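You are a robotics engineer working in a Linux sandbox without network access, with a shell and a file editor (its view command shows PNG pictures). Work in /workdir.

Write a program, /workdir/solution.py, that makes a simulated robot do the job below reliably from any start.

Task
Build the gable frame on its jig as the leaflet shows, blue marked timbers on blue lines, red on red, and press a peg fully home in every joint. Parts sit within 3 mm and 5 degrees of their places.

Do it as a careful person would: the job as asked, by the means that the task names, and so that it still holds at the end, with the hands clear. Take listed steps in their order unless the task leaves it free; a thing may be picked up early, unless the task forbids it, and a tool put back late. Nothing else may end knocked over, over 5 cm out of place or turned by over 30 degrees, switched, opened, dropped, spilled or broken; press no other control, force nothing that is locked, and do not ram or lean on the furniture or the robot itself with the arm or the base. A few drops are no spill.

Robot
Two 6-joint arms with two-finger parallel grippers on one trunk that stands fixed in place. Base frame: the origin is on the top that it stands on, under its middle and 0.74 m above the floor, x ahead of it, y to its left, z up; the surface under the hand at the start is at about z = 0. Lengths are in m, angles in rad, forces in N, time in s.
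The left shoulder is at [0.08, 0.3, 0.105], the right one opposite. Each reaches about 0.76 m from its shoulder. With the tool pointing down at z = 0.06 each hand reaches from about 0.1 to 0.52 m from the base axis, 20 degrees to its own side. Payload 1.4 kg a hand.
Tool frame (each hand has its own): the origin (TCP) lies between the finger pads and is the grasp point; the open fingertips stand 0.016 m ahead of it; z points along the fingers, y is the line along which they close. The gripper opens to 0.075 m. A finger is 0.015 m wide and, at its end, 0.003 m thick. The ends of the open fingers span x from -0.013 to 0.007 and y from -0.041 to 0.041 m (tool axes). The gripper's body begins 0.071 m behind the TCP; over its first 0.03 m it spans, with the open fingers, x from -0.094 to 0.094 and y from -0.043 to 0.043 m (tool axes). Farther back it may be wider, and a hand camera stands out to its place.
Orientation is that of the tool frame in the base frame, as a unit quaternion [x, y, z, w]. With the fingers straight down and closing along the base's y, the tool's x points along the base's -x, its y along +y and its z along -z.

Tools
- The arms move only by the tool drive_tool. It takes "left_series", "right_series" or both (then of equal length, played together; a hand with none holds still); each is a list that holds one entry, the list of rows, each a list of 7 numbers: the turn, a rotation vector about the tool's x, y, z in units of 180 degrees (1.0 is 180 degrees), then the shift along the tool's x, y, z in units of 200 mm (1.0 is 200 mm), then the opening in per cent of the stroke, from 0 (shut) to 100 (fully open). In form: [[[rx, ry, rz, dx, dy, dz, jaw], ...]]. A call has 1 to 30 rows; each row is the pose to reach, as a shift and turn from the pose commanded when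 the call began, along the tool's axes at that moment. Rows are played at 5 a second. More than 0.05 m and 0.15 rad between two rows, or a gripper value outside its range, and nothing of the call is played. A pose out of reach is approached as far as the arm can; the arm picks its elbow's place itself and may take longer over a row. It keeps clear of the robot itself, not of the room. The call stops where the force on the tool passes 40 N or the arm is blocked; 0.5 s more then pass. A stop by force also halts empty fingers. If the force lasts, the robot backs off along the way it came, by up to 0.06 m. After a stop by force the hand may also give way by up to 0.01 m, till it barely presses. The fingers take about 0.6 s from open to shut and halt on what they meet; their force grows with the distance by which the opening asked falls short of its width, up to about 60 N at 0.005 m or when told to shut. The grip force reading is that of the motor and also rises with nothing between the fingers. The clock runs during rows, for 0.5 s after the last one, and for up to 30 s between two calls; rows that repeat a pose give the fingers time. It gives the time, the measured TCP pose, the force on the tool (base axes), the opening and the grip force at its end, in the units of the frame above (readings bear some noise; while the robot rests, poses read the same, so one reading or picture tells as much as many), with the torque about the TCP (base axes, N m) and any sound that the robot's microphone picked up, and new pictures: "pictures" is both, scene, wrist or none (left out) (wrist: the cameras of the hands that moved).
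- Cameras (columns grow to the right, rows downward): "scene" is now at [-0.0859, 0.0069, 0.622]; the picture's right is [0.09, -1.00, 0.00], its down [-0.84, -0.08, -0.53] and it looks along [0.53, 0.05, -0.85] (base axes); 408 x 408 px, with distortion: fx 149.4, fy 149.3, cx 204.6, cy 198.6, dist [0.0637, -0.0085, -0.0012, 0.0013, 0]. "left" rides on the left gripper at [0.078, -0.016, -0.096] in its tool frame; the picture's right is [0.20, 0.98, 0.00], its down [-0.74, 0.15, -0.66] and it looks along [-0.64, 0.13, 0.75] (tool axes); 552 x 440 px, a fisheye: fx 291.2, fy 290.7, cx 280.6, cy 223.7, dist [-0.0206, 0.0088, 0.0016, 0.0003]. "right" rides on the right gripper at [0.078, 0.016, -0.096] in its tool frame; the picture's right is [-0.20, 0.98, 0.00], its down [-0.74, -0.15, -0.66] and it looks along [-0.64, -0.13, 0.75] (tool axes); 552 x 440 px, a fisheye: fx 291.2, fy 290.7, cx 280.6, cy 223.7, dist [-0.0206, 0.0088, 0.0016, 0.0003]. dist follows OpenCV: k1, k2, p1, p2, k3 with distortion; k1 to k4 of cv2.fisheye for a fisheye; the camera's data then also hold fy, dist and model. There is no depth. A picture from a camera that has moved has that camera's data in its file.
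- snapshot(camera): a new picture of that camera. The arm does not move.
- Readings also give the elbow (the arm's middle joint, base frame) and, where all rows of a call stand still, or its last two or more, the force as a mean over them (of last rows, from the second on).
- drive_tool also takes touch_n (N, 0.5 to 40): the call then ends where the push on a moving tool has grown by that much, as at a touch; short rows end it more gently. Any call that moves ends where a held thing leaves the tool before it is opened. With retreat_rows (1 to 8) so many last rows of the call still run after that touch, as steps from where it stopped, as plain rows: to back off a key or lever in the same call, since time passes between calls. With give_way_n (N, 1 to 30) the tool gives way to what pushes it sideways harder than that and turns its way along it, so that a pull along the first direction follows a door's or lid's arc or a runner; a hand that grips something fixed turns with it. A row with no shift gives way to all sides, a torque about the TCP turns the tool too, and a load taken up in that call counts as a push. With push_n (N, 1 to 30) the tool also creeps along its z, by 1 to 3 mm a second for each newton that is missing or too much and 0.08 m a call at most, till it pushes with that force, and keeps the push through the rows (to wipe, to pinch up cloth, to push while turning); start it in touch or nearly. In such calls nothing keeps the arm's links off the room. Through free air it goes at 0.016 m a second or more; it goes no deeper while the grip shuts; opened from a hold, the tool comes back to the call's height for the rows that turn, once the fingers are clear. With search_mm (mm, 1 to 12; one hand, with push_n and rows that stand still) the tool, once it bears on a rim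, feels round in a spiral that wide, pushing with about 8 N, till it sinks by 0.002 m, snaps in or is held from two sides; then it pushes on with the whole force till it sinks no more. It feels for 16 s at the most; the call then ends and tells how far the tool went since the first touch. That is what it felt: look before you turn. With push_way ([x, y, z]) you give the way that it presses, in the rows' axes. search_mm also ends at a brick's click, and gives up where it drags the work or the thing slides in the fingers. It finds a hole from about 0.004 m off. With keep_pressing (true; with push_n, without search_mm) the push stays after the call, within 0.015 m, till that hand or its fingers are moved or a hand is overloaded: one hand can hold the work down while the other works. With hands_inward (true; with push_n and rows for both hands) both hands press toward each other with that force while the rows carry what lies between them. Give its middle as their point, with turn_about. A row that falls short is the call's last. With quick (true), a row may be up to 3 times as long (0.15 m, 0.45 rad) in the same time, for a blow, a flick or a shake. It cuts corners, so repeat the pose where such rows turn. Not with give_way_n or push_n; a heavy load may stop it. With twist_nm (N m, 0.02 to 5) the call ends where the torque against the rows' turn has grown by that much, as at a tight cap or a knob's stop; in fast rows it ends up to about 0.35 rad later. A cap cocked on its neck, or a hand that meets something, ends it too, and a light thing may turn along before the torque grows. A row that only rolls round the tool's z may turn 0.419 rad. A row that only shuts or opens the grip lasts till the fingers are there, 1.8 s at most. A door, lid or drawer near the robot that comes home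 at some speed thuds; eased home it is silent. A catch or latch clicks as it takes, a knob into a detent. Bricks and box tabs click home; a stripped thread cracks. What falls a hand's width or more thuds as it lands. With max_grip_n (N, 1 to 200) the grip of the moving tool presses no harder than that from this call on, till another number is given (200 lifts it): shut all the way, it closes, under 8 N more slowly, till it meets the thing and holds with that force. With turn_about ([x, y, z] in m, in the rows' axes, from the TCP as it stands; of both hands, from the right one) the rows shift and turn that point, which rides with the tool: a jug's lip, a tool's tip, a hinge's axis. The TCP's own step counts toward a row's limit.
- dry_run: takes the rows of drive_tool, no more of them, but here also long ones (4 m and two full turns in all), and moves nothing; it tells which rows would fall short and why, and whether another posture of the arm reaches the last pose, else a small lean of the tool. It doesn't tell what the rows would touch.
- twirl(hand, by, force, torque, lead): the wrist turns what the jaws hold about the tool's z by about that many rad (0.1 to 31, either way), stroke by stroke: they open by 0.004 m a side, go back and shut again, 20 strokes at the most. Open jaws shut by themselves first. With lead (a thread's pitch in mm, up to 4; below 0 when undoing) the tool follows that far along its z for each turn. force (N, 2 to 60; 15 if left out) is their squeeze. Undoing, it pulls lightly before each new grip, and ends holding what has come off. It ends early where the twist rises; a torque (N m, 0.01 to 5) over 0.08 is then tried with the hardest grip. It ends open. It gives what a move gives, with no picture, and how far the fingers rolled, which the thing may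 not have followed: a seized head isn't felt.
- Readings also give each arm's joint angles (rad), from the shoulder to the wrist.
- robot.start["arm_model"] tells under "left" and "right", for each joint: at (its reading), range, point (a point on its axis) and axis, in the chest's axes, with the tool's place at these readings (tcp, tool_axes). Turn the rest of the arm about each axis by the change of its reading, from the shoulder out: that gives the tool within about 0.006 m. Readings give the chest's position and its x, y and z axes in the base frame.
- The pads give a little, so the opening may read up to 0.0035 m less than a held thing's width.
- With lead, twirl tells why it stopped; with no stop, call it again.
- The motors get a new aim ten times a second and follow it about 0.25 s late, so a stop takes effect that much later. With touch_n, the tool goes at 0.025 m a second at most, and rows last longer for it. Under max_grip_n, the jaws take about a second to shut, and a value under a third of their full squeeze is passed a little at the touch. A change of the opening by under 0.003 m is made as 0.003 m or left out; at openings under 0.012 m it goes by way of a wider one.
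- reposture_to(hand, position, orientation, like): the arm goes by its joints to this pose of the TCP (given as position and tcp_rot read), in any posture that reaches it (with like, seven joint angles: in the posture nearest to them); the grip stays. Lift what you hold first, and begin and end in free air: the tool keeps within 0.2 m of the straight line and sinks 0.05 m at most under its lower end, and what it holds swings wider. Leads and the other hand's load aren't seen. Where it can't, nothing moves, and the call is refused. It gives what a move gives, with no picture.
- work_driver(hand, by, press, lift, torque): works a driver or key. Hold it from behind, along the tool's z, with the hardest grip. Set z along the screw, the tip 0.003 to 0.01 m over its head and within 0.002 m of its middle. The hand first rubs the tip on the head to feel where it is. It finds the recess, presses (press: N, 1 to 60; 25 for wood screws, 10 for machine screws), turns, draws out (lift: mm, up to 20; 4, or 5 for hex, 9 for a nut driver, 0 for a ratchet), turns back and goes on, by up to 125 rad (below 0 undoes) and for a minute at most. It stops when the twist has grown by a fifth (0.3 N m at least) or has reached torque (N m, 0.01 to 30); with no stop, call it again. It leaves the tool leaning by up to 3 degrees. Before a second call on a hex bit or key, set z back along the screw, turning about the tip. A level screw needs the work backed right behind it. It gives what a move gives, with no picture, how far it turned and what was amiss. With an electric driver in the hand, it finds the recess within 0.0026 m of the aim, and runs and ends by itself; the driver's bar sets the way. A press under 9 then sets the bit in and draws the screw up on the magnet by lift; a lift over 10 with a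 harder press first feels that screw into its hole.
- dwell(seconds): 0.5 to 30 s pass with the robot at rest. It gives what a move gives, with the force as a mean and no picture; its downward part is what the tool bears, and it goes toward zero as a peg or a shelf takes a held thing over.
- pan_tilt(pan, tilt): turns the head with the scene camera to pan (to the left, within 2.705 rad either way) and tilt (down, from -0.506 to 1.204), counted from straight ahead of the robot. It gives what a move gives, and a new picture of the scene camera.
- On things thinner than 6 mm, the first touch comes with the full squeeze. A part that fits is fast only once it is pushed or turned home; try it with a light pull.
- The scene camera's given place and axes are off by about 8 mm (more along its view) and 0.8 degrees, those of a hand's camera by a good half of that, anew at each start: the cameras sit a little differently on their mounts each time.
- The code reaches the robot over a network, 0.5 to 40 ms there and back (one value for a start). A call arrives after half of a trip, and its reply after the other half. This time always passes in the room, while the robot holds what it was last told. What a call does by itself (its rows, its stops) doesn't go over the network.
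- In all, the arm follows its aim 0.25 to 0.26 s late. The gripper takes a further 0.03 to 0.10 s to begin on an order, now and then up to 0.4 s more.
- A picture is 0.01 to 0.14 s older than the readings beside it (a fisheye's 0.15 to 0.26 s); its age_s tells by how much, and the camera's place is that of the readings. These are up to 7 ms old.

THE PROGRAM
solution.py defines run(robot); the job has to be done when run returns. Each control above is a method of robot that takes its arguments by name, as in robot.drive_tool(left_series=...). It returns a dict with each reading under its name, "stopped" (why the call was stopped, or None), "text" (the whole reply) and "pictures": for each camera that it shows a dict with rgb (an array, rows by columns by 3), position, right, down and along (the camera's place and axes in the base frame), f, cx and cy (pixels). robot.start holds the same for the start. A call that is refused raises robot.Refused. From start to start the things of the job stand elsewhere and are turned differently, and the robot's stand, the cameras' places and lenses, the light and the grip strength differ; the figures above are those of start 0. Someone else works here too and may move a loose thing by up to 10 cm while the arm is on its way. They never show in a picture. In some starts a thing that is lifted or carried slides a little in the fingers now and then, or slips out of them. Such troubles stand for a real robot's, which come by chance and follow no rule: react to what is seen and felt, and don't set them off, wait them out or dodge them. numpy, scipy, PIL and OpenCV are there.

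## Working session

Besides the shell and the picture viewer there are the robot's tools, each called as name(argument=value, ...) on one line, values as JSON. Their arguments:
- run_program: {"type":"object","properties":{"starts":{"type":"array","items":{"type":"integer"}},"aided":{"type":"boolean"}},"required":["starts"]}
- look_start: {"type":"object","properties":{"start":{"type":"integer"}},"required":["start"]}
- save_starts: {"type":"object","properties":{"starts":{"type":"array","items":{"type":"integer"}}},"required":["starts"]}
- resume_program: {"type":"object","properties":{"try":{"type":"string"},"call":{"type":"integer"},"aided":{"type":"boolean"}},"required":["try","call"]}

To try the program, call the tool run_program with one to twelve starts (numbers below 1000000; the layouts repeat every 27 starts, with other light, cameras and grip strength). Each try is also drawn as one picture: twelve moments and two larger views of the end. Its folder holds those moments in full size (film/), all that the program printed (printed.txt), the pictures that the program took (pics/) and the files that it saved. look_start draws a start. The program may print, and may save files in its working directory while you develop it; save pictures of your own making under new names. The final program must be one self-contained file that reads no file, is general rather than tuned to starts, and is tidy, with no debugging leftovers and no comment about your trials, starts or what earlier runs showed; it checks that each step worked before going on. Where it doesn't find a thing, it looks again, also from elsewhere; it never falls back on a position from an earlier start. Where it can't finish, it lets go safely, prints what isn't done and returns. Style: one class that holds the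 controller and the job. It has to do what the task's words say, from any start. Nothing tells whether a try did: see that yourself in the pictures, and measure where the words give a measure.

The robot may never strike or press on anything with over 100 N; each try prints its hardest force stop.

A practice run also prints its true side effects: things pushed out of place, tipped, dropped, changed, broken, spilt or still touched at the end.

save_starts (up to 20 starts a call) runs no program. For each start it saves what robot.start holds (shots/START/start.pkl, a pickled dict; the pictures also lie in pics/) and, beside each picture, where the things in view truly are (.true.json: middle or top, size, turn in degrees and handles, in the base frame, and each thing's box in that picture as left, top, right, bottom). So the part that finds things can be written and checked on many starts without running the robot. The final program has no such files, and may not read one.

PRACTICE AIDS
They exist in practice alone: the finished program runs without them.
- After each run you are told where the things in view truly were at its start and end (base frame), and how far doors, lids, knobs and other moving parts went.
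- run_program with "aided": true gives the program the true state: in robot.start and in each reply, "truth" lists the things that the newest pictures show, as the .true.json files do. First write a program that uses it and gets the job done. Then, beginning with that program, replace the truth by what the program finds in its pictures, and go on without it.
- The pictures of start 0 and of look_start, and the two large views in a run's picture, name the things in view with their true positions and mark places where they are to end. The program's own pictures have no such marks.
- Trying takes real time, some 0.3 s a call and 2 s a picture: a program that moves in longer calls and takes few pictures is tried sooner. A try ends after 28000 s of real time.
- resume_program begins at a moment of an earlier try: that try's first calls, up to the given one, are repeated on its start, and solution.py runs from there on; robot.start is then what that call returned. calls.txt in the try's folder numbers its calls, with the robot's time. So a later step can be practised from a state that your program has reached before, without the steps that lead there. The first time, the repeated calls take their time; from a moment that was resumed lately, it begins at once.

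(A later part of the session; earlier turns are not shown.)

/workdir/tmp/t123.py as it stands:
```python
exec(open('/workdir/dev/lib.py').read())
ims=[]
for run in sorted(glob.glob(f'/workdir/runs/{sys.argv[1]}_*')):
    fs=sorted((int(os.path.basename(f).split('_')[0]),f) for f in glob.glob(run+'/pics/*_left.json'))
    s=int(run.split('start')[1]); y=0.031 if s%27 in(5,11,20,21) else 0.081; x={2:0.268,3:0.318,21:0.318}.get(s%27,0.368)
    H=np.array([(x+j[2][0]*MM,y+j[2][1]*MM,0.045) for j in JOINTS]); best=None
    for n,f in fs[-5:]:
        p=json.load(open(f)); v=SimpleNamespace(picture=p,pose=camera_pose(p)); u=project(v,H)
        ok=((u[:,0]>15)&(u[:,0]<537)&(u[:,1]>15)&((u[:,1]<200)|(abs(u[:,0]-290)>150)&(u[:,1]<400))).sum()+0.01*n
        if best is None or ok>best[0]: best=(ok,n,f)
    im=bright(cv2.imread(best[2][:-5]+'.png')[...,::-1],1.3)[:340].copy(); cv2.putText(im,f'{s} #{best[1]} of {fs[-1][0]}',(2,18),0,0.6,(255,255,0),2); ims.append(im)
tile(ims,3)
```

run_program(starts=[47,48,49,50,51,52,82,83,84,88])

```text
start 47: the program ran to its end; ended at 1472 s after 674 calls; force stops 0; side effects: none; picture: runs/053_start47/film.png
truly, at the start (base frame, m): tie beam middle [0.47, 0.268, 0.01], turned 0.0 degrees; collar beam middle [0.598, 0.499, 0.01], turned 145.0 degrees; blue marked post middle [0.326, 0.44, 0.01], turned -6.0 degrees; blue marked brace middle [0.285, -0.275, 0.01], turned 0.0 degrees; blue marked rafter middle [0.348, -0.226, 0.01], turned 2.0 degrees; red marked post middle [0.446, -0.288, 0.01], turned -1.0 degrees; red marked brace middle [0.49, 0.396, 0.01], turned -5.0 degrees; red marked rafter middle [0.419, 0.345, 0.01], turned -2.0 degrees; oak peg middle [0.463, -0.493, 0.007], turned -37.0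 degrees; oak peg middle [0.17, -0.47, 0.007], turned -169.0 degrees; oak peg middle [0.329, -0.417, 0.007], turned 52.0 degrees; oak peg middle [0.592, -0.403, 0.007], turned 135.0 degrees; oak peg middle [0.207, -0.139, 0.006], turned -178.0 degrees; oak peg middle [0.226, -0.354, 0.007], turned -117.0 degrees; oak peg middle [0.386, -0.44, 0.007], turned 26.0 degrees; oak peg middle [0.321, -0.186, 0.007], turned -15.0 degrees
truly, at the end (base frame, m): tie beam middle [0.368, 0.031, 0.022], turned -90.0 degrees; collar beam middle [0.44, 0.031, 0.022], turned -90.0 degrees; blue marked post middle [0.306, 0.136, 0.022], turned 0.0 degrees; blue marked brace middle [0.336, 0.103, 0.022], turned -45.0 degrees; blue marked rafter middle [0.431, 0.118, 0.022], turned -45.0 degrees; red marked post middle [0.306, -0.074, 0.022], turned 0.0 degrees; red marked brace middle [0.336, -0.042, 0.022], turned 45.0 degrees; red marked rafter middle [0.431, -0.057, 0.022], turned 45.0 degrees; oak peg middle [0.368, 0.181, 0.031], turned 92.0 degrees; oak peg middle [0.368, -0.119, 0.03], turned 38.0 degrees; oak peg middle [0.368, -0.074, 0.03], turned 61.0 degrees; oak peg middle [0.368, 0.071, 0.03], turned 78.0 degrees; oak peg middle [0.44, 0.109, 0.03], turned 68.0 degrees; oak peg middle [0.303, 0.136, 0.03], turned 15.0 degrees; oak peg middle [0.303, -0.074, 0.031], turned 41.0 degrees; oak peg middle [0.368, -0.009, 0.03], turned 49.0 degrees
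The frame is built and every peg is home.

start 48: the program ran to its end; ended at 1521 s after 670 calls; force stops 0; side effects: none; picture: runs/053_start48/film.png
truly, at the start (base frame, m): tie beam middle [0.386, 0.273, 0.01], turned -5.0 degrees; collar beam middle [0.325, 0.515, 0.01], turned 145.0 degrees; blue marked post middle [0.198, 0.396, 0.01], turned -6.0 degrees; blue marked brace middle [0.163, -0.333, 0.01], turned -92.0 degrees; blue marked rafter middle [0.325, -0.22, 0.01], turned 0.0 degrees; red marked post middle [0.409, -0.28, 0.01], turned 12.0 degrees; red marked brace middle [0.571, 0.459, 0.01], turned 98.0 degrees; red marked rafter middle [0.334, 0.346, 0.01], turned -1.0 degrees; oak peg middle [0.068, -0.089, 0.007], turned -93.0 degrees; oak peg middle [0.076, -0.161, 0.007], turned 154.0 degrees; oak peg middle [0.376, -0.469, 0.007], turned 136.0 degrees; oak peg middle [0.249, -0.277, 0.007], turned 107.0 degrees; oak peg middle [0.543, -0.246, 0.007], turned -65.0 degrees; oak peg middle [0.154, -0.121, 0.007], turned -101.0 degrees; oak peg middle [0.558, -0.32, 0.007], turned -141.0 degrees; oak peg middle [0.319, -0.444, 0.007], turned 176.0 degrees
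truly, at the end (base frame, m): tie beam middle [0.318, 0.031, 0.022], turned -90.0 degrees; collar beam middle [0.39, 0.031, 0.022], turned -90.0 degrees; blue marked post middle [0.256, 0.135, 0.022], turned 0.0 degrees; blue marked brace middle [0.286, 0.103, 0.022], turned -45.0 degrees; blue marked rafter middle [0.381, 0.119, 0.022], turned -45.0 degrees; red marked post middle [0.257, -0.075, 0.022], turned 0.0 degrees; red marked brace middle [0.286, -0.042, 0.022], turned 45.0 degrees; red marked rafter middle [0.381, -0.057, 0.022], turned 45.0 degrees; oak peg middle [0.468, 0.031, 0.03], turned 86.0 degrees; oak peg middle [0.319, -0.074, 0.03], turned 17.0 degrees; oak peg middle [0.391, 0.109, 0.03], turned 32.0 degrees; oak peg middle [0.318, 0.181, 0.03], turned 68.0 degrees; oak peg middle [0.253, 0.135, 0.03], turned 76.0 degrees; oak peg middle [0.318, 0.136, 0.03], turned 40.0 degrees; oak peg middle [0.254, -0.074, 0.03], turned 23.0 degrees; oak peg middle [0.318, -0.009, 0.03], turned 62.0 degrees
The frame is built and every peg is home.

start 49: the program ran to its end; ended at 1745 s after 783 calls; force stops 0; side effects: none; picture: runs/053_start49/film.png
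truly, at the start (base frame, m): tie beam middle [0.356, 0.329, 0.01], turned -1.0 degrees; collar beam middle [0.302, 0.572, 0.01], turned -19.0 degrees; blue marked post middle [0.272, 0.46, 0.01], turned -23.0 degrees; blue marked brace middle [0.231, -0.235, 0.01], turned 9.0 degrees; blue marked rafter middle [0.375, -0.17, 0.01], turned 0.0 degrees; red marked post middle [0.62, -0.231, 0.01], turned -54.0 degrees; red marked brace middle [0.647, 0.373, 0.01], turned -167.0 degrees; red marked rafter middle [0.366, 0.383, 0.01], turned -1.0 degrees; oak peg middle [0.532, -0.265, 0.007], turned 103.0 degrees; oak peg middle [0.371, -0.144, 0.006], turned -119.0 degrees; oak peg middle [0.193, -0.324, 0.007], turned -93.0 degrees; oak peg middle [0.528, -0.392, 0.007], turned 90.0 degrees; oak peg middle [0.08, -0.03, 0.007], turned 59.0 degrees; oak peg middle [0.474, -0.43, 0.007], turned -176.0 degrees; oak peg middle [0.234, -0.391, 0.007], turned -179.0 degrees; oak peg middle [0.33, -0.401, 0.007], turned -9.0 degrees
truly, at the end (base frame, m): tie beam middle [0.368, 0.081, 0.022], turned -90.0 degrees; collar beam middle [0.44, 0.081, 0.022], turned -90.0 degrees; blue marked post middle [0.306, 0.186, 0.022], turned 0.0 degrees; blue marked brace middle [0.336, 0.153, 0.022], turned -45.0 degrees; blue marked rafter middle [0.43, 0.168, 0.022], turned -45.0 degrees; red marked post middle [0.306, -0.024, 0.022], turned 0.0 degrees; red marked brace middle [0.336, 0.008, 0.022], turned 45.0 degrees; red marked rafter middle [0.43, -0.007, 0.022], turned 45.0 degrees; oak peg middle [0.368, 0.121, 0.03], turned 56.0 degrees; oak peg middle [0.368, -0.024, 0.03], turned 18.0 degrees; oak peg middle [0.303, 0.186, 0.03], turned -143.0 degrees; oak peg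 middle [0.44, 0.159, 0.03], turned 73.0 degrees; oak peg middle [0.368, 0.041, 0.03], turned 57.0 degrees; oak peg middle [0.368, 0.186, 0.03], turned 44.0 degrees; oak peg middle [0.44, 0.003, 0.03], turned 56.0 degrees; oak peg middle [0.303, -0.024, 0.03], turned 15.0 degrees
The frame is built and every peg is home.

start 50: the program ran to its end; ended at 1562 s after 704 calls; force stops 0; side effects: none; picture: runs/053_start50/film.png
truly, at the start (base frame, m): tie beam middle [0.374, 0.323, 0.01], turned 0.0 degrees; collar beam middle [0.466, 0.563, 0.01], turned 53.0 degrees; blue marked post middle [0.354, 0.577, 0.01], turned -93.0 degrees; blue marked brace middle [0.3, -0.216, 0.01], turned -2.0 degrees; blue marked rafter middle [0.384, -0.168, 0.01], turned -2.0 degrees; red marked post middle [0.465, -0.225, 0.01], turned 0.0 degrees; red marked brace middle [0.475, 0.44, 0.01], turned 0.0 degrees; red marked rafter middle [0.37, 0.393, 0.01], turned 3.0 degrees; oak peg middle [0.194, -0.423, 0.007], turned -172.0 degrees; oak peg middle [0.625, -0.364, 0.007], turned 84.0 degrees; oak peg middle [0.102, -0.12, 0.007], turned 136.0 degrees; oak peg middle [0.171, -0.158, 0.007], turned -14.0 degrees; oak peg middle [0.314, -0.372, 0.007], turned 3.0 degrees; oak peg middle [0.543, -0.146, 0.006], turned -130.0 degrees; oak peg middle [0.565, -0.18, 0.007], turned -168.0 degrees; oak peg middle [0.345, -0.475, 0.007], turned 112.0 degrees
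truly, at the end (base frame, m): tie beam middle [0.368, 0.081, 0.022], turned -90.0 degrees; collar beam middle [0.44, 0.081, 0.022], turned -90.0 degrees; blue marked post middle [0.306, 0.186, 0.022], turned 0.0 degrees; blue marked brace middle [0.336, 0.153, 0.022], turned -45.0 degrees; blue marked rafter middle [0.431, 0.169, 0.022], turned -45.0 degrees; red marked post middle [0.306, -0.024, 0.022], turned 0.0 degrees; red marked brace middle [0.336, 0.008, 0.022], turned 45.0 degrees; red marked rafter middle [0.431, -0.007, 0.022], turned 45.0 degrees; oak peg middle [0.44, 0.159, 0.03], turned 54.0 degrees; oak peg middle [0.518, 0.081, 0.03], turned 90.0 degrees; oak peg middle [0.368, 0.186, 0.03], turned 95.0 degrees; oak peg middle [0.369, -0.069, 0.03], turned 40.0 degrees; oak peg middle [0.303, 0.186, 0.03], turned 65.0 degrees; oak peg middle [0.368, 0.121, 0.03], turned 61.0 degrees; oak peg middle [0.44, 0.003, 0.03], turned 64.0 degrees; oak peg middle [0.368, 0.041, 0.03], turned 51.0 degrees
The frame is built and every peg is home.

start 51: the program ran to its end; ended at 1473 s after 686 calls; force stops 0; side effects: none; picture: runs/053_start51/film.png
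truly, at the start (base frame, m): tie beam middle [0.462, 0.332, 0.01], turned -3.0 degrees; collar beam middle [0.349, 0.505, 0.01], turned 8.0 degrees; blue marked post middle [0.293, 0.425, 0.01], turned -18.0 degrees; blue marked brace middle [0.151, -0.204, 0.01], turned 106.0 degrees; blue marked rafter middle [0.381, -0.442, 0.01], turned 167.0 degrees; red marked post middle [0.343, -0.246, 0.01], turned 178.0 degrees; red marked brace middle [0.592, 0.485, 0.01], turned 36.0 degrees; red marked rafter middle [0.282, 0.591, 0.01], turned -167.0 degrees; oak peg middle [0.347, -0.185, 0.007], turned 34.0 degrees; oak peg middle [0.534, -0.273, 0.007], turned 145.0 degrees; oak peg middle [0.472, -0.185, 0.007], turned 81.0 degrees; oak peg middle [0.261, -0.139, 0.006], turned -60.0 degrees; oak peg middle [0.169, -0.071, 0.007], turned -123.0 degrees; oak peg middle [0.232, -0.24, 0.007], turned 77.0 degrees; oak peg middle [0.219, -0.132, 0.013], turned -61.0 degrees; oak peg middle [0.272, -0.17, 0.007], turned 77.0 degrees
truly, at the end (base frame, m): tie beam middle [0.369, 0.081, 0.022], turned -90.0 degrees; collar beam middle [0.441, 0.081, 0.022], turned -90.0 degrees; blue marked post middle [0.307, 0.185, 0.022], turned 0.0 degrees; blue marked brace middle [0.336, 0.153, 0.022], turned -45.0 degrees; blue marked rafter middle [0.431, 0.169, 0.022], turned -45.0 degrees; red marked post middle [0.307, -0.024, 0.022], turned 0.0 degrees; red marked brace middle [0.336, 0.008, 0.022], turned 45.0 degrees; red marked rafter middle [0.431, -0.006, 0.022], turned 45.0 degrees; oak peg middle [0.369, -0.069, 0.03], turned 42.0 degrees; oak peg middle [0.303, -0.024, 0.03], turned 41.0 degrees; oak peg middle [0.368, 0.231, 0.03], turned 81.0 degrees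; oak peg middle [0.369, 0.186, 0.03], turned -53.0 degrees; oak peg middle [0.441, 0.003, 0.03], turned 51.0 degrees; oak peg middle [0.369, -0.024, 0.03], turned 43.0 degrees; oak peg middle [0.369, 0.121, 0.03], turned 65.0 degrees; oak peg middle [0.304, 0.186, 0.03], turned 102.0 degrees
The frame is built and every peg is home.

start 52: the program ran to its end; ended at 1429 s after 644 calls; force stops 0; side effects: none; picture: runs/053_start52/film.png
truly, at the start (base frame, m): tie beam middle [0.458, 0.315, 0.01], turned 1.0 degrees; collar beam middle [0.456, 0.538, 0.01], turned 19.0 degrees; blue marked post middle [0.246, 0.479, 0.01], turned 119.0 degrees; blue marked brace middle [0.285, -0.225, 0.01], turned 0.0 degrees; blue marked rafter middle [0.423, -0.181, 0.01], turned 1.0 degrees; red marked post middle [0.465, -0.225, 0.01], turned 0.0 degrees; red marked brace middle [0.542, 0.436, 0.01], turned -8.0 degrees; red marked rafter middle [0.33, 0.373, 0.01], turned -2.0 degrees; oak peg middle [0.328, -0.452, 0.007], turned 48.0 degrees; oak peg middle [0.176, 0.04, 0.007], turned -111.0 degrees; oak peg middle [0.366, -0.245, 0.006], turned 59.0 degrees; oak peg middle [0.136, -0.02, 0.007], turned -123.0 degrees; oak peg middle [0.406, -0.259, 0.007], turned -52.0 degrees; oak peg middle [0.524, -0.321, 0.007], turned 165.0 degrees; oak peg middle [0.146, -0.184, 0.007], turned 25.0 degrees; oak peg middle [0.223, -0.357, 0.007], turned 61.0 degrees
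truly, at the end (base frame, m): tie beam middle [0.368, 0.08, 0.022], turned -90.0 degrees; collar beam middle [0.44, 0.08, 0.022], turned -90.0 degrees; blue marked post middle [0.307, 0.185, 0.022], turned 0.0 degrees; blue marked brace middle [0.336, 0.152, 0.022], turned -45.0 degrees; blue marked rafter middle [0.431, 0.168, 0.022], turned -45.0 degrees; red marked post middle [0.306, -0.025, 0.022], turned 0.0 degrees; red marked brace middle [0.336, 0.007, 0.022], turned 45.0 degrees; red marked rafter middle [0.431, -0.008, 0.022], turned 45.0 degrees; oak peg middle [0.368, -0.07, 0.03], turned 60.0 degrees; oak peg middle [0.304, 0.185, 0.03], turned 63.0 degrees; oak peg middle [0.369, 0.12, 0.03], turned -101.0 degrees; oak peg middle [0.369, -0.025, 0.03], turned 62.0 degrees; oak peg middle [0.369, 0.185, 0.03], turned 41.0 degrees; oak peg middle [0.44, 0.158, 0.03], turned 65.0 degrees; oak peg middle [0.368, 0.23, 0.03], turned 53.0 degrees; oak peg middle [0.369, 0.04, 0.03], turned 47.0 degrees
The frame is built and every peg is home.

start 82: the program ran to its end; ended at 1906 s after 852 calls; force stops 0; side effects: none; picture: runs/053_start82/film.png
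truly, at the start (base frame, m): tie beam middle [0.353, 0.339, 0.01], turned -2.0 degrees; collar beam middle [0.46, 0.571, 0.01], turned 15.0 degrees; blue marked post middle [0.238, 0.472, 0.01], turned 13.0 degrees; blue marked brace middle [0.257, -0.221, 0.01], turned -1.0 degrees; blue marked rafter middle [0.348, -0.173, 0.01], turned -1.0 degrees; red marked post middle [0.448, -0.218, 0.01], turned 4.0 degrees; red marked brace middle [0.452, 0.461, 0.01], turned 18.0 degrees; red marked rafter middle [0.375, 0.385, 0.01], turned 0.0 degrees; oak peg middle [0.665, -0.311, 0.007], turned -69.0 degrees; oak peg middle [0.12, -0.199, 0.007], turned -81.0 degrees; oak peg middle [0.61, -0.184, 0.007], turned 90.0 degrees; oak peg middle [0.391, -0.267, 0.007], turned -9.0 degrees; oak peg middle [0.43, -0.371, 0.007], turned 64.0 degrees; oak peg middle [0.341, -0.262, 0.007], turned 3.0 degrees; oak peg middle [0.652, -0.189, 0.007], turned 106.0 degrees; oak peg middle [0.155, -0.26, 0.007], turned 176.0 degrees
truly, at the end (base frame, m): tie beam middle [0.368, 0.081, 0.022], turned -90.0 degrees; collar beam middle [0.44, 0.081, 0.022], turned -90.0 degrees; blue marked post middle [0.306, 0.185, 0.022], turned 0.0 degrees; blue marked brace middle [0.336, 0.153, 0.022], turned -45.0 degrees; blue marked rafter middle [0.431, 0.169, 0.022], turned -45.0 degrees; red marked post middle [0.306, -0.024, 0.022], turned 0.0 degrees; red marked brace middle [0.336, 0.008, 0.022], turned 45.0 degrees; red marked rafter middle [0.431, -0.007, 0.022], turned 45.0 degrees; oak peg middle [0.44, 0.003, 0.03], turned 28.0 degrees; oak peg middle [0.368, 0.041, 0.03], turned 21.0 degrees; oak peg middle [0.303, -0.024, 0.03], turned 56.0 degrees; oak peg middle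 [0.368, 0.121, 0.03], turned 78.0 degrees; oak peg middle [0.368, 0.186, 0.03], turned 88.0 degrees; oak peg middle [0.44, 0.159, 0.03], turned 89.0 degrees; oak peg middle [0.368, -0.024, 0.03], turned 61.0 degrees; oak peg middle [0.368, 0.231, 0.03], turned 95.0 degrees
The frame is built and every peg is home.

start 83: the program ran to its end; ended at 1727 s after 698 calls; force stops 0; side effects: none; picture: runs/053_start83/film.png
truly, at the start (base frame, m): tie beam middle [0.358, 0.317, 0.01], turned 1.0 degrees; collar beam middle [0.255, 0.578, 0.01], turned 79.0 degrees; blue marked post middle [0.123, 0.514, 0.01], turned 12.0 degrees; blue marked brace middle [0.235, -0.211, 0.01], turned 0.0 degrees; blue marked rafter middle [0.275, -0.17, 0.01], turned 0.0 degrees; red marked post middle [0.406, -0.214, 0.01], turned -4.0 degrees; red marked brace middle [0.476, 0.465, 0.01], turned 18.0 degrees; red marked rafter middle [0.239, 0.4, 0.01], turned -14.0 degrees; oak peg middle [0.456, -0.154, 0.007], turned 91.0 degrees; oak peg middle [-0.004, -0.198, 0.007], turned -41.0 degrees; oak peg middle [0.502, -0.373, 0.007], turned -125.0 degrees; oak peg middle [0.085, -0.066, 0.007], turned 155.0 degrees; oak peg middle [0.425, -0.373, 0.007], turned 2.0 degrees; oak peg middle [0.504, -0.267, 0.007], turned -10.0 degrees; oak peg middle [0.355, -0.392, 0.007], turned 163.0 degrees; oak peg middle [0.233, -0.402, 0.007], turned -68.0 degrees
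truly, at the end (base frame, m): tie beam middle [0.269, 0.081, 0.022], turned -90.0 degrees; collar beam middle [0.34, 0.081, 0.022], turned -90.0 degrees; blue marked post middle [0.206, 0.185, 0.022], turned 0.0 degrees; blue marked brace middle [0.236, 0.153, 0.022], turned -45.0 degrees; blue marked rafter middle [0.331, 0.169, 0.022], turned -45.0 degrees; red marked post middle [0.207, -0.024, 0.022], turned 0.0 degrees; red marked brace middle [0.236, 0.008, 0.022], turned 45.0 degrees; red marked rafter middle [0.331, -0.006, 0.022], turned 45.0 degrees; oak peg middle [0.269, 0.041, 0.03], turned 37.0 degrees; oak peg middle [0.419, 0.082, 0.03], turned 82.0 degrees; oak peg middle [0.269, -0.024, 0.03], turned 53.0 degrees; oak peg middle [0.204, -0.024, 0.03], turned 22.0 degrees; oak peg middle [0.268, 0.186, 0.03], turned 38.0 degrees; oak peg middle [0.341, 0.003, 0.03], turned 43.0 degrees; oak peg middle [0.268, 0.121, 0.03], turned 48.0 degrees; oak peg middle [0.34, 0.159, 0.03], turned 61.0 degrees
The frame is built and every peg is home.

start 84: the program ran to its end; ended at 1598 s after 699 calls; force stops 0; side effects: none; picture: runs/053_start84/film.png
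truly, at the start (base frame, m): tie beam middle [0.345, 0.332, 0.01], turned -4.0 degrees; collar beam middle [0.248, 0.523, 0.01], turned 18.0 degrees; blue marked post middle [0.257, 0.433, 0.01], turned -2.0 degrees; blue marked brace middle [0.201, -0.225, 0.01], turned -4.0 degrees; blue marked rafter middle [0.337, -0.17, 0.01], turned -5.0 degrees; red marked post middle [0.415, -0.225, 0.01], turned 0.0 degrees; red marked brace middle [0.581, 0.41, 0.01], turned 0.0 degrees; red marked rafter middle [0.313, 0.386, 0.01], turned 2.0 degrees; oak peg middle [0.336, -0.397, 0.007], turned 64.0 degrees; oak peg middle [0.522, -0.224, 0.007], turned -114.0 degrees; oak peg middle [0.456, -0.409, 0.007], turned -143.0 degrees; oak peg middle [0.544, -0.174, 0.007], turned -171.0 degrees; oak peg middle [0.405, -0.256, 0.006], turned 30.0 degrees; oak peg middle [0.533, -0.053, 0.006], turned -20.0 degrees; oak peg middle [0.237, -0.426, 0.007], turned -132.0 degrees; oak peg middle [0.449, -0.287, 0.007], turned 134.0 degrees
truly, at the end (base frame, m): tie beam middle [0.319, 0.081, 0.022], turned -90.0 degrees; collar beam middle [0.391, 0.081, 0.022], turned -90.0 degrees; blue marked post middle [0.257, 0.186, 0.022], turned 0.0 degrees; blue marked brace middle [0.286, 0.153, 0.022], turned -45.0 degrees; blue marked rafter middle [0.381, 0.169, 0.022], turned -45.0 degrees; red marked post middle [0.257, -0.024, 0.022], turned 0.0 degrees; red marked brace middle [0.286, 0.008, 0.022], turned 45.0 degrees; red marked rafter middle [0.382, -0.007, 0.022], turned 45.0 degrees; oak peg middle [0.391, 0.159, 0.03], turned 69.0 degrees; oak peg middle [0.254, -0.024, 0.03], turned 23.0 degrees; oak peg middle [0.392, 0.003, 0.03], turned 45.0 degrees; oak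 peg middle [0.102, -0.34, 0.006], turned -178.0 degrees; oak peg middle [0.319, 0.121, 0.03], turned 78.0 degrees; oak peg middle [0.533, -0.053, 0.006], turned -20.0 degrees; oak peg middle [0.32, -0.069, 0.031], turned 30.0 degrees; oak peg middle [0.319, -0.024, 0.03], turned 61.0 degrees
Stopped: the right arm stopped short (out of reach).
Not done: no peg is home in the joint of tie beam and blue post; no peg is home in the joint of blue rafter and red rafter.

start 88: the program ran to its end; ended at 1453 s after 678 calls; force stops 0; side effects: none; picture: runs/053_start88/film.png
truly, at the start (base frame, m): tie beam middle [0.388, 0.344, 0.01], turned -1.0 degrees; collar beam middle [0.289, 0.502, 0.01], turned -2.0 degrees; blue marked post middle [0.375, 0.584, 0.01], turned -18.0 degrees; blue marked brace middle [0.285, -0.225, 0.01], turned 0.0 degrees; blue marked rafter middle [0.308, -0.18, 0.01], turned -3.0 degrees; red marked post middle [0.578, -0.252, 0.01], turned 25.0 degrees; red marked brace middle [0.471, 0.442, 0.01], turned -1.0 degrees; red marked rafter middle [0.385, 0.388, 0.01], turned 1.0 degrees; oak peg middle [0.12, -0.141, 0.007], turned 103.0 degrees; oak peg middle [0.3, -0.264, 0.007], turned -19.0 degrees; oak peg middle [0.446, -0.404, 0.007], turned -148.0 degrees; oak peg middle [0.415, -0.132, 0.012], turned -70.0 degrees; oak peg middle [0.347, -0.135, 0.012], turned -99.0 degrees; oak peg middle [0.492, -0.143, 0.006], turned -99.0 degrees; oak peg middle [0.563, -0.146, 0.006], turned 126.0 degrees; oak peg middle [0.474, -0.214, 0.007], turned -54.0 degrees
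truly, at the end (base frame, m): tie beam middle [0.368, 0.081, 0.022], turned -90.0 degrees; collar beam middle [0.44, 0.081, 0.022], turned -90.0 degrees; blue marked post middle [0.306, 0.186, 0.022], turned 0.0 degrees; blue marked brace middle [0.336, 0.153, 0.022], turned -45.0 degrees; blue marked rafter middle [0.431, 0.169, 0.022], turned -45.0 degrees; red marked post middle [0.306, -0.024, 0.022], turned 0.0 degrees; red marked brace middle [0.336, 0.008, 0.022], turned 45.0 degrees; red marked rafter middle [0.431, -0.007, 0.022], turned 45.0 degrees; oak peg middle [0.368, -0.024, 0.03], turned 24.0 degrees; oak peg middle [0.518, 0.081, 0.03], turned 39.0 degrees; oak peg middle [0.368, -0.069, 0.03], turned 38.0 degrees; oak peg middle [0.368, 0.041, 0.03], turned 44.0 degrees; oak peg middle [0.44, 0.003, 0.03], turned 89.0 degrees; oak peg middle [0.303, 0.186, 0.03], turned -6.0 degrees; oak peg middle [0.303, -0.024, 0.03], turned -164.0 degrees; oak peg middle [0.368, 0.231, 0.03], turned 78.0 degrees
The frame is built and every peg is home.
```

```bash
cd /workdir; cmp solution.py tmp/clean_v2.py && echo same; wc -l solution.py; ls runs | tail -30; cat runs/053_start84/printed.txt; grep -v drive_tool runs/053_start84/calls.txt | tail -60
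```

```text
same
2310 solution.py
048_start22
048_start23
048_start24
048_start25
048_start26
048_start62
048_start63
048_start64
050_start26
051_start26
052_start53
052_start65
052_start66
052_start67
052_start68
052_start69
052_start70
052_start71
052_start72
052_start73
053_start47
053_start48
053_start49
053_start50
053_start51
053_start52
053_start82
053_start83
053_start84
053_start88
Stopped: the right arm stopped short (out of reach).
Not done: no peg is home in the joint of tie beam and blue post; no peg is home in the joint of blue rafter and red rafter.
1 2.7 s reposture_to
3 5.2 s reposture_to
522 1137.5 s reposture_to
536 1182.1 s reposture_to
549 1217.6 s reposture_to
564 1262.9 s reposture_to
580 1309.6 s reposture_to
585 1321.9 s reposture_to
600 1365.4 s reposture_to
613 1397.3 s reposture_to
627 1431.8 s reposture_to
631 1442.8 s reposture_to
639 1463.3 s reposture_to
643 1468.4 s reposture_to
651 1489.8 s reposture_to
655 1500.1 s reposture_to
678 1558.9 s reposture_to
682 1570.3 s reposture_to
687 1582.6 s reposture_to
692 1593.6 s reposture_to
```

```bash
cd /workdir; python3 tmp/t123.py 053; ls src; wc -l src/*
```

```text
a_geometry.py
b_parts.py
c_vision.py
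d_control.py
e_motion.py
f_survey.py
g_grasp.py
h_timbers.py
i_pegs.py
j_job.py
   247 src/a_geometry.py
   204 src/b_parts.py
   412 src/c_vision.py
   167 src/d_control.py
   246 src/e_motion.py
   256 src/f_survey.py
   219 src/g_grasp.py
   207 src/h_timbers.py
   326 src/i_pegs.py
    53 src/j_job.py
  2337 total
```

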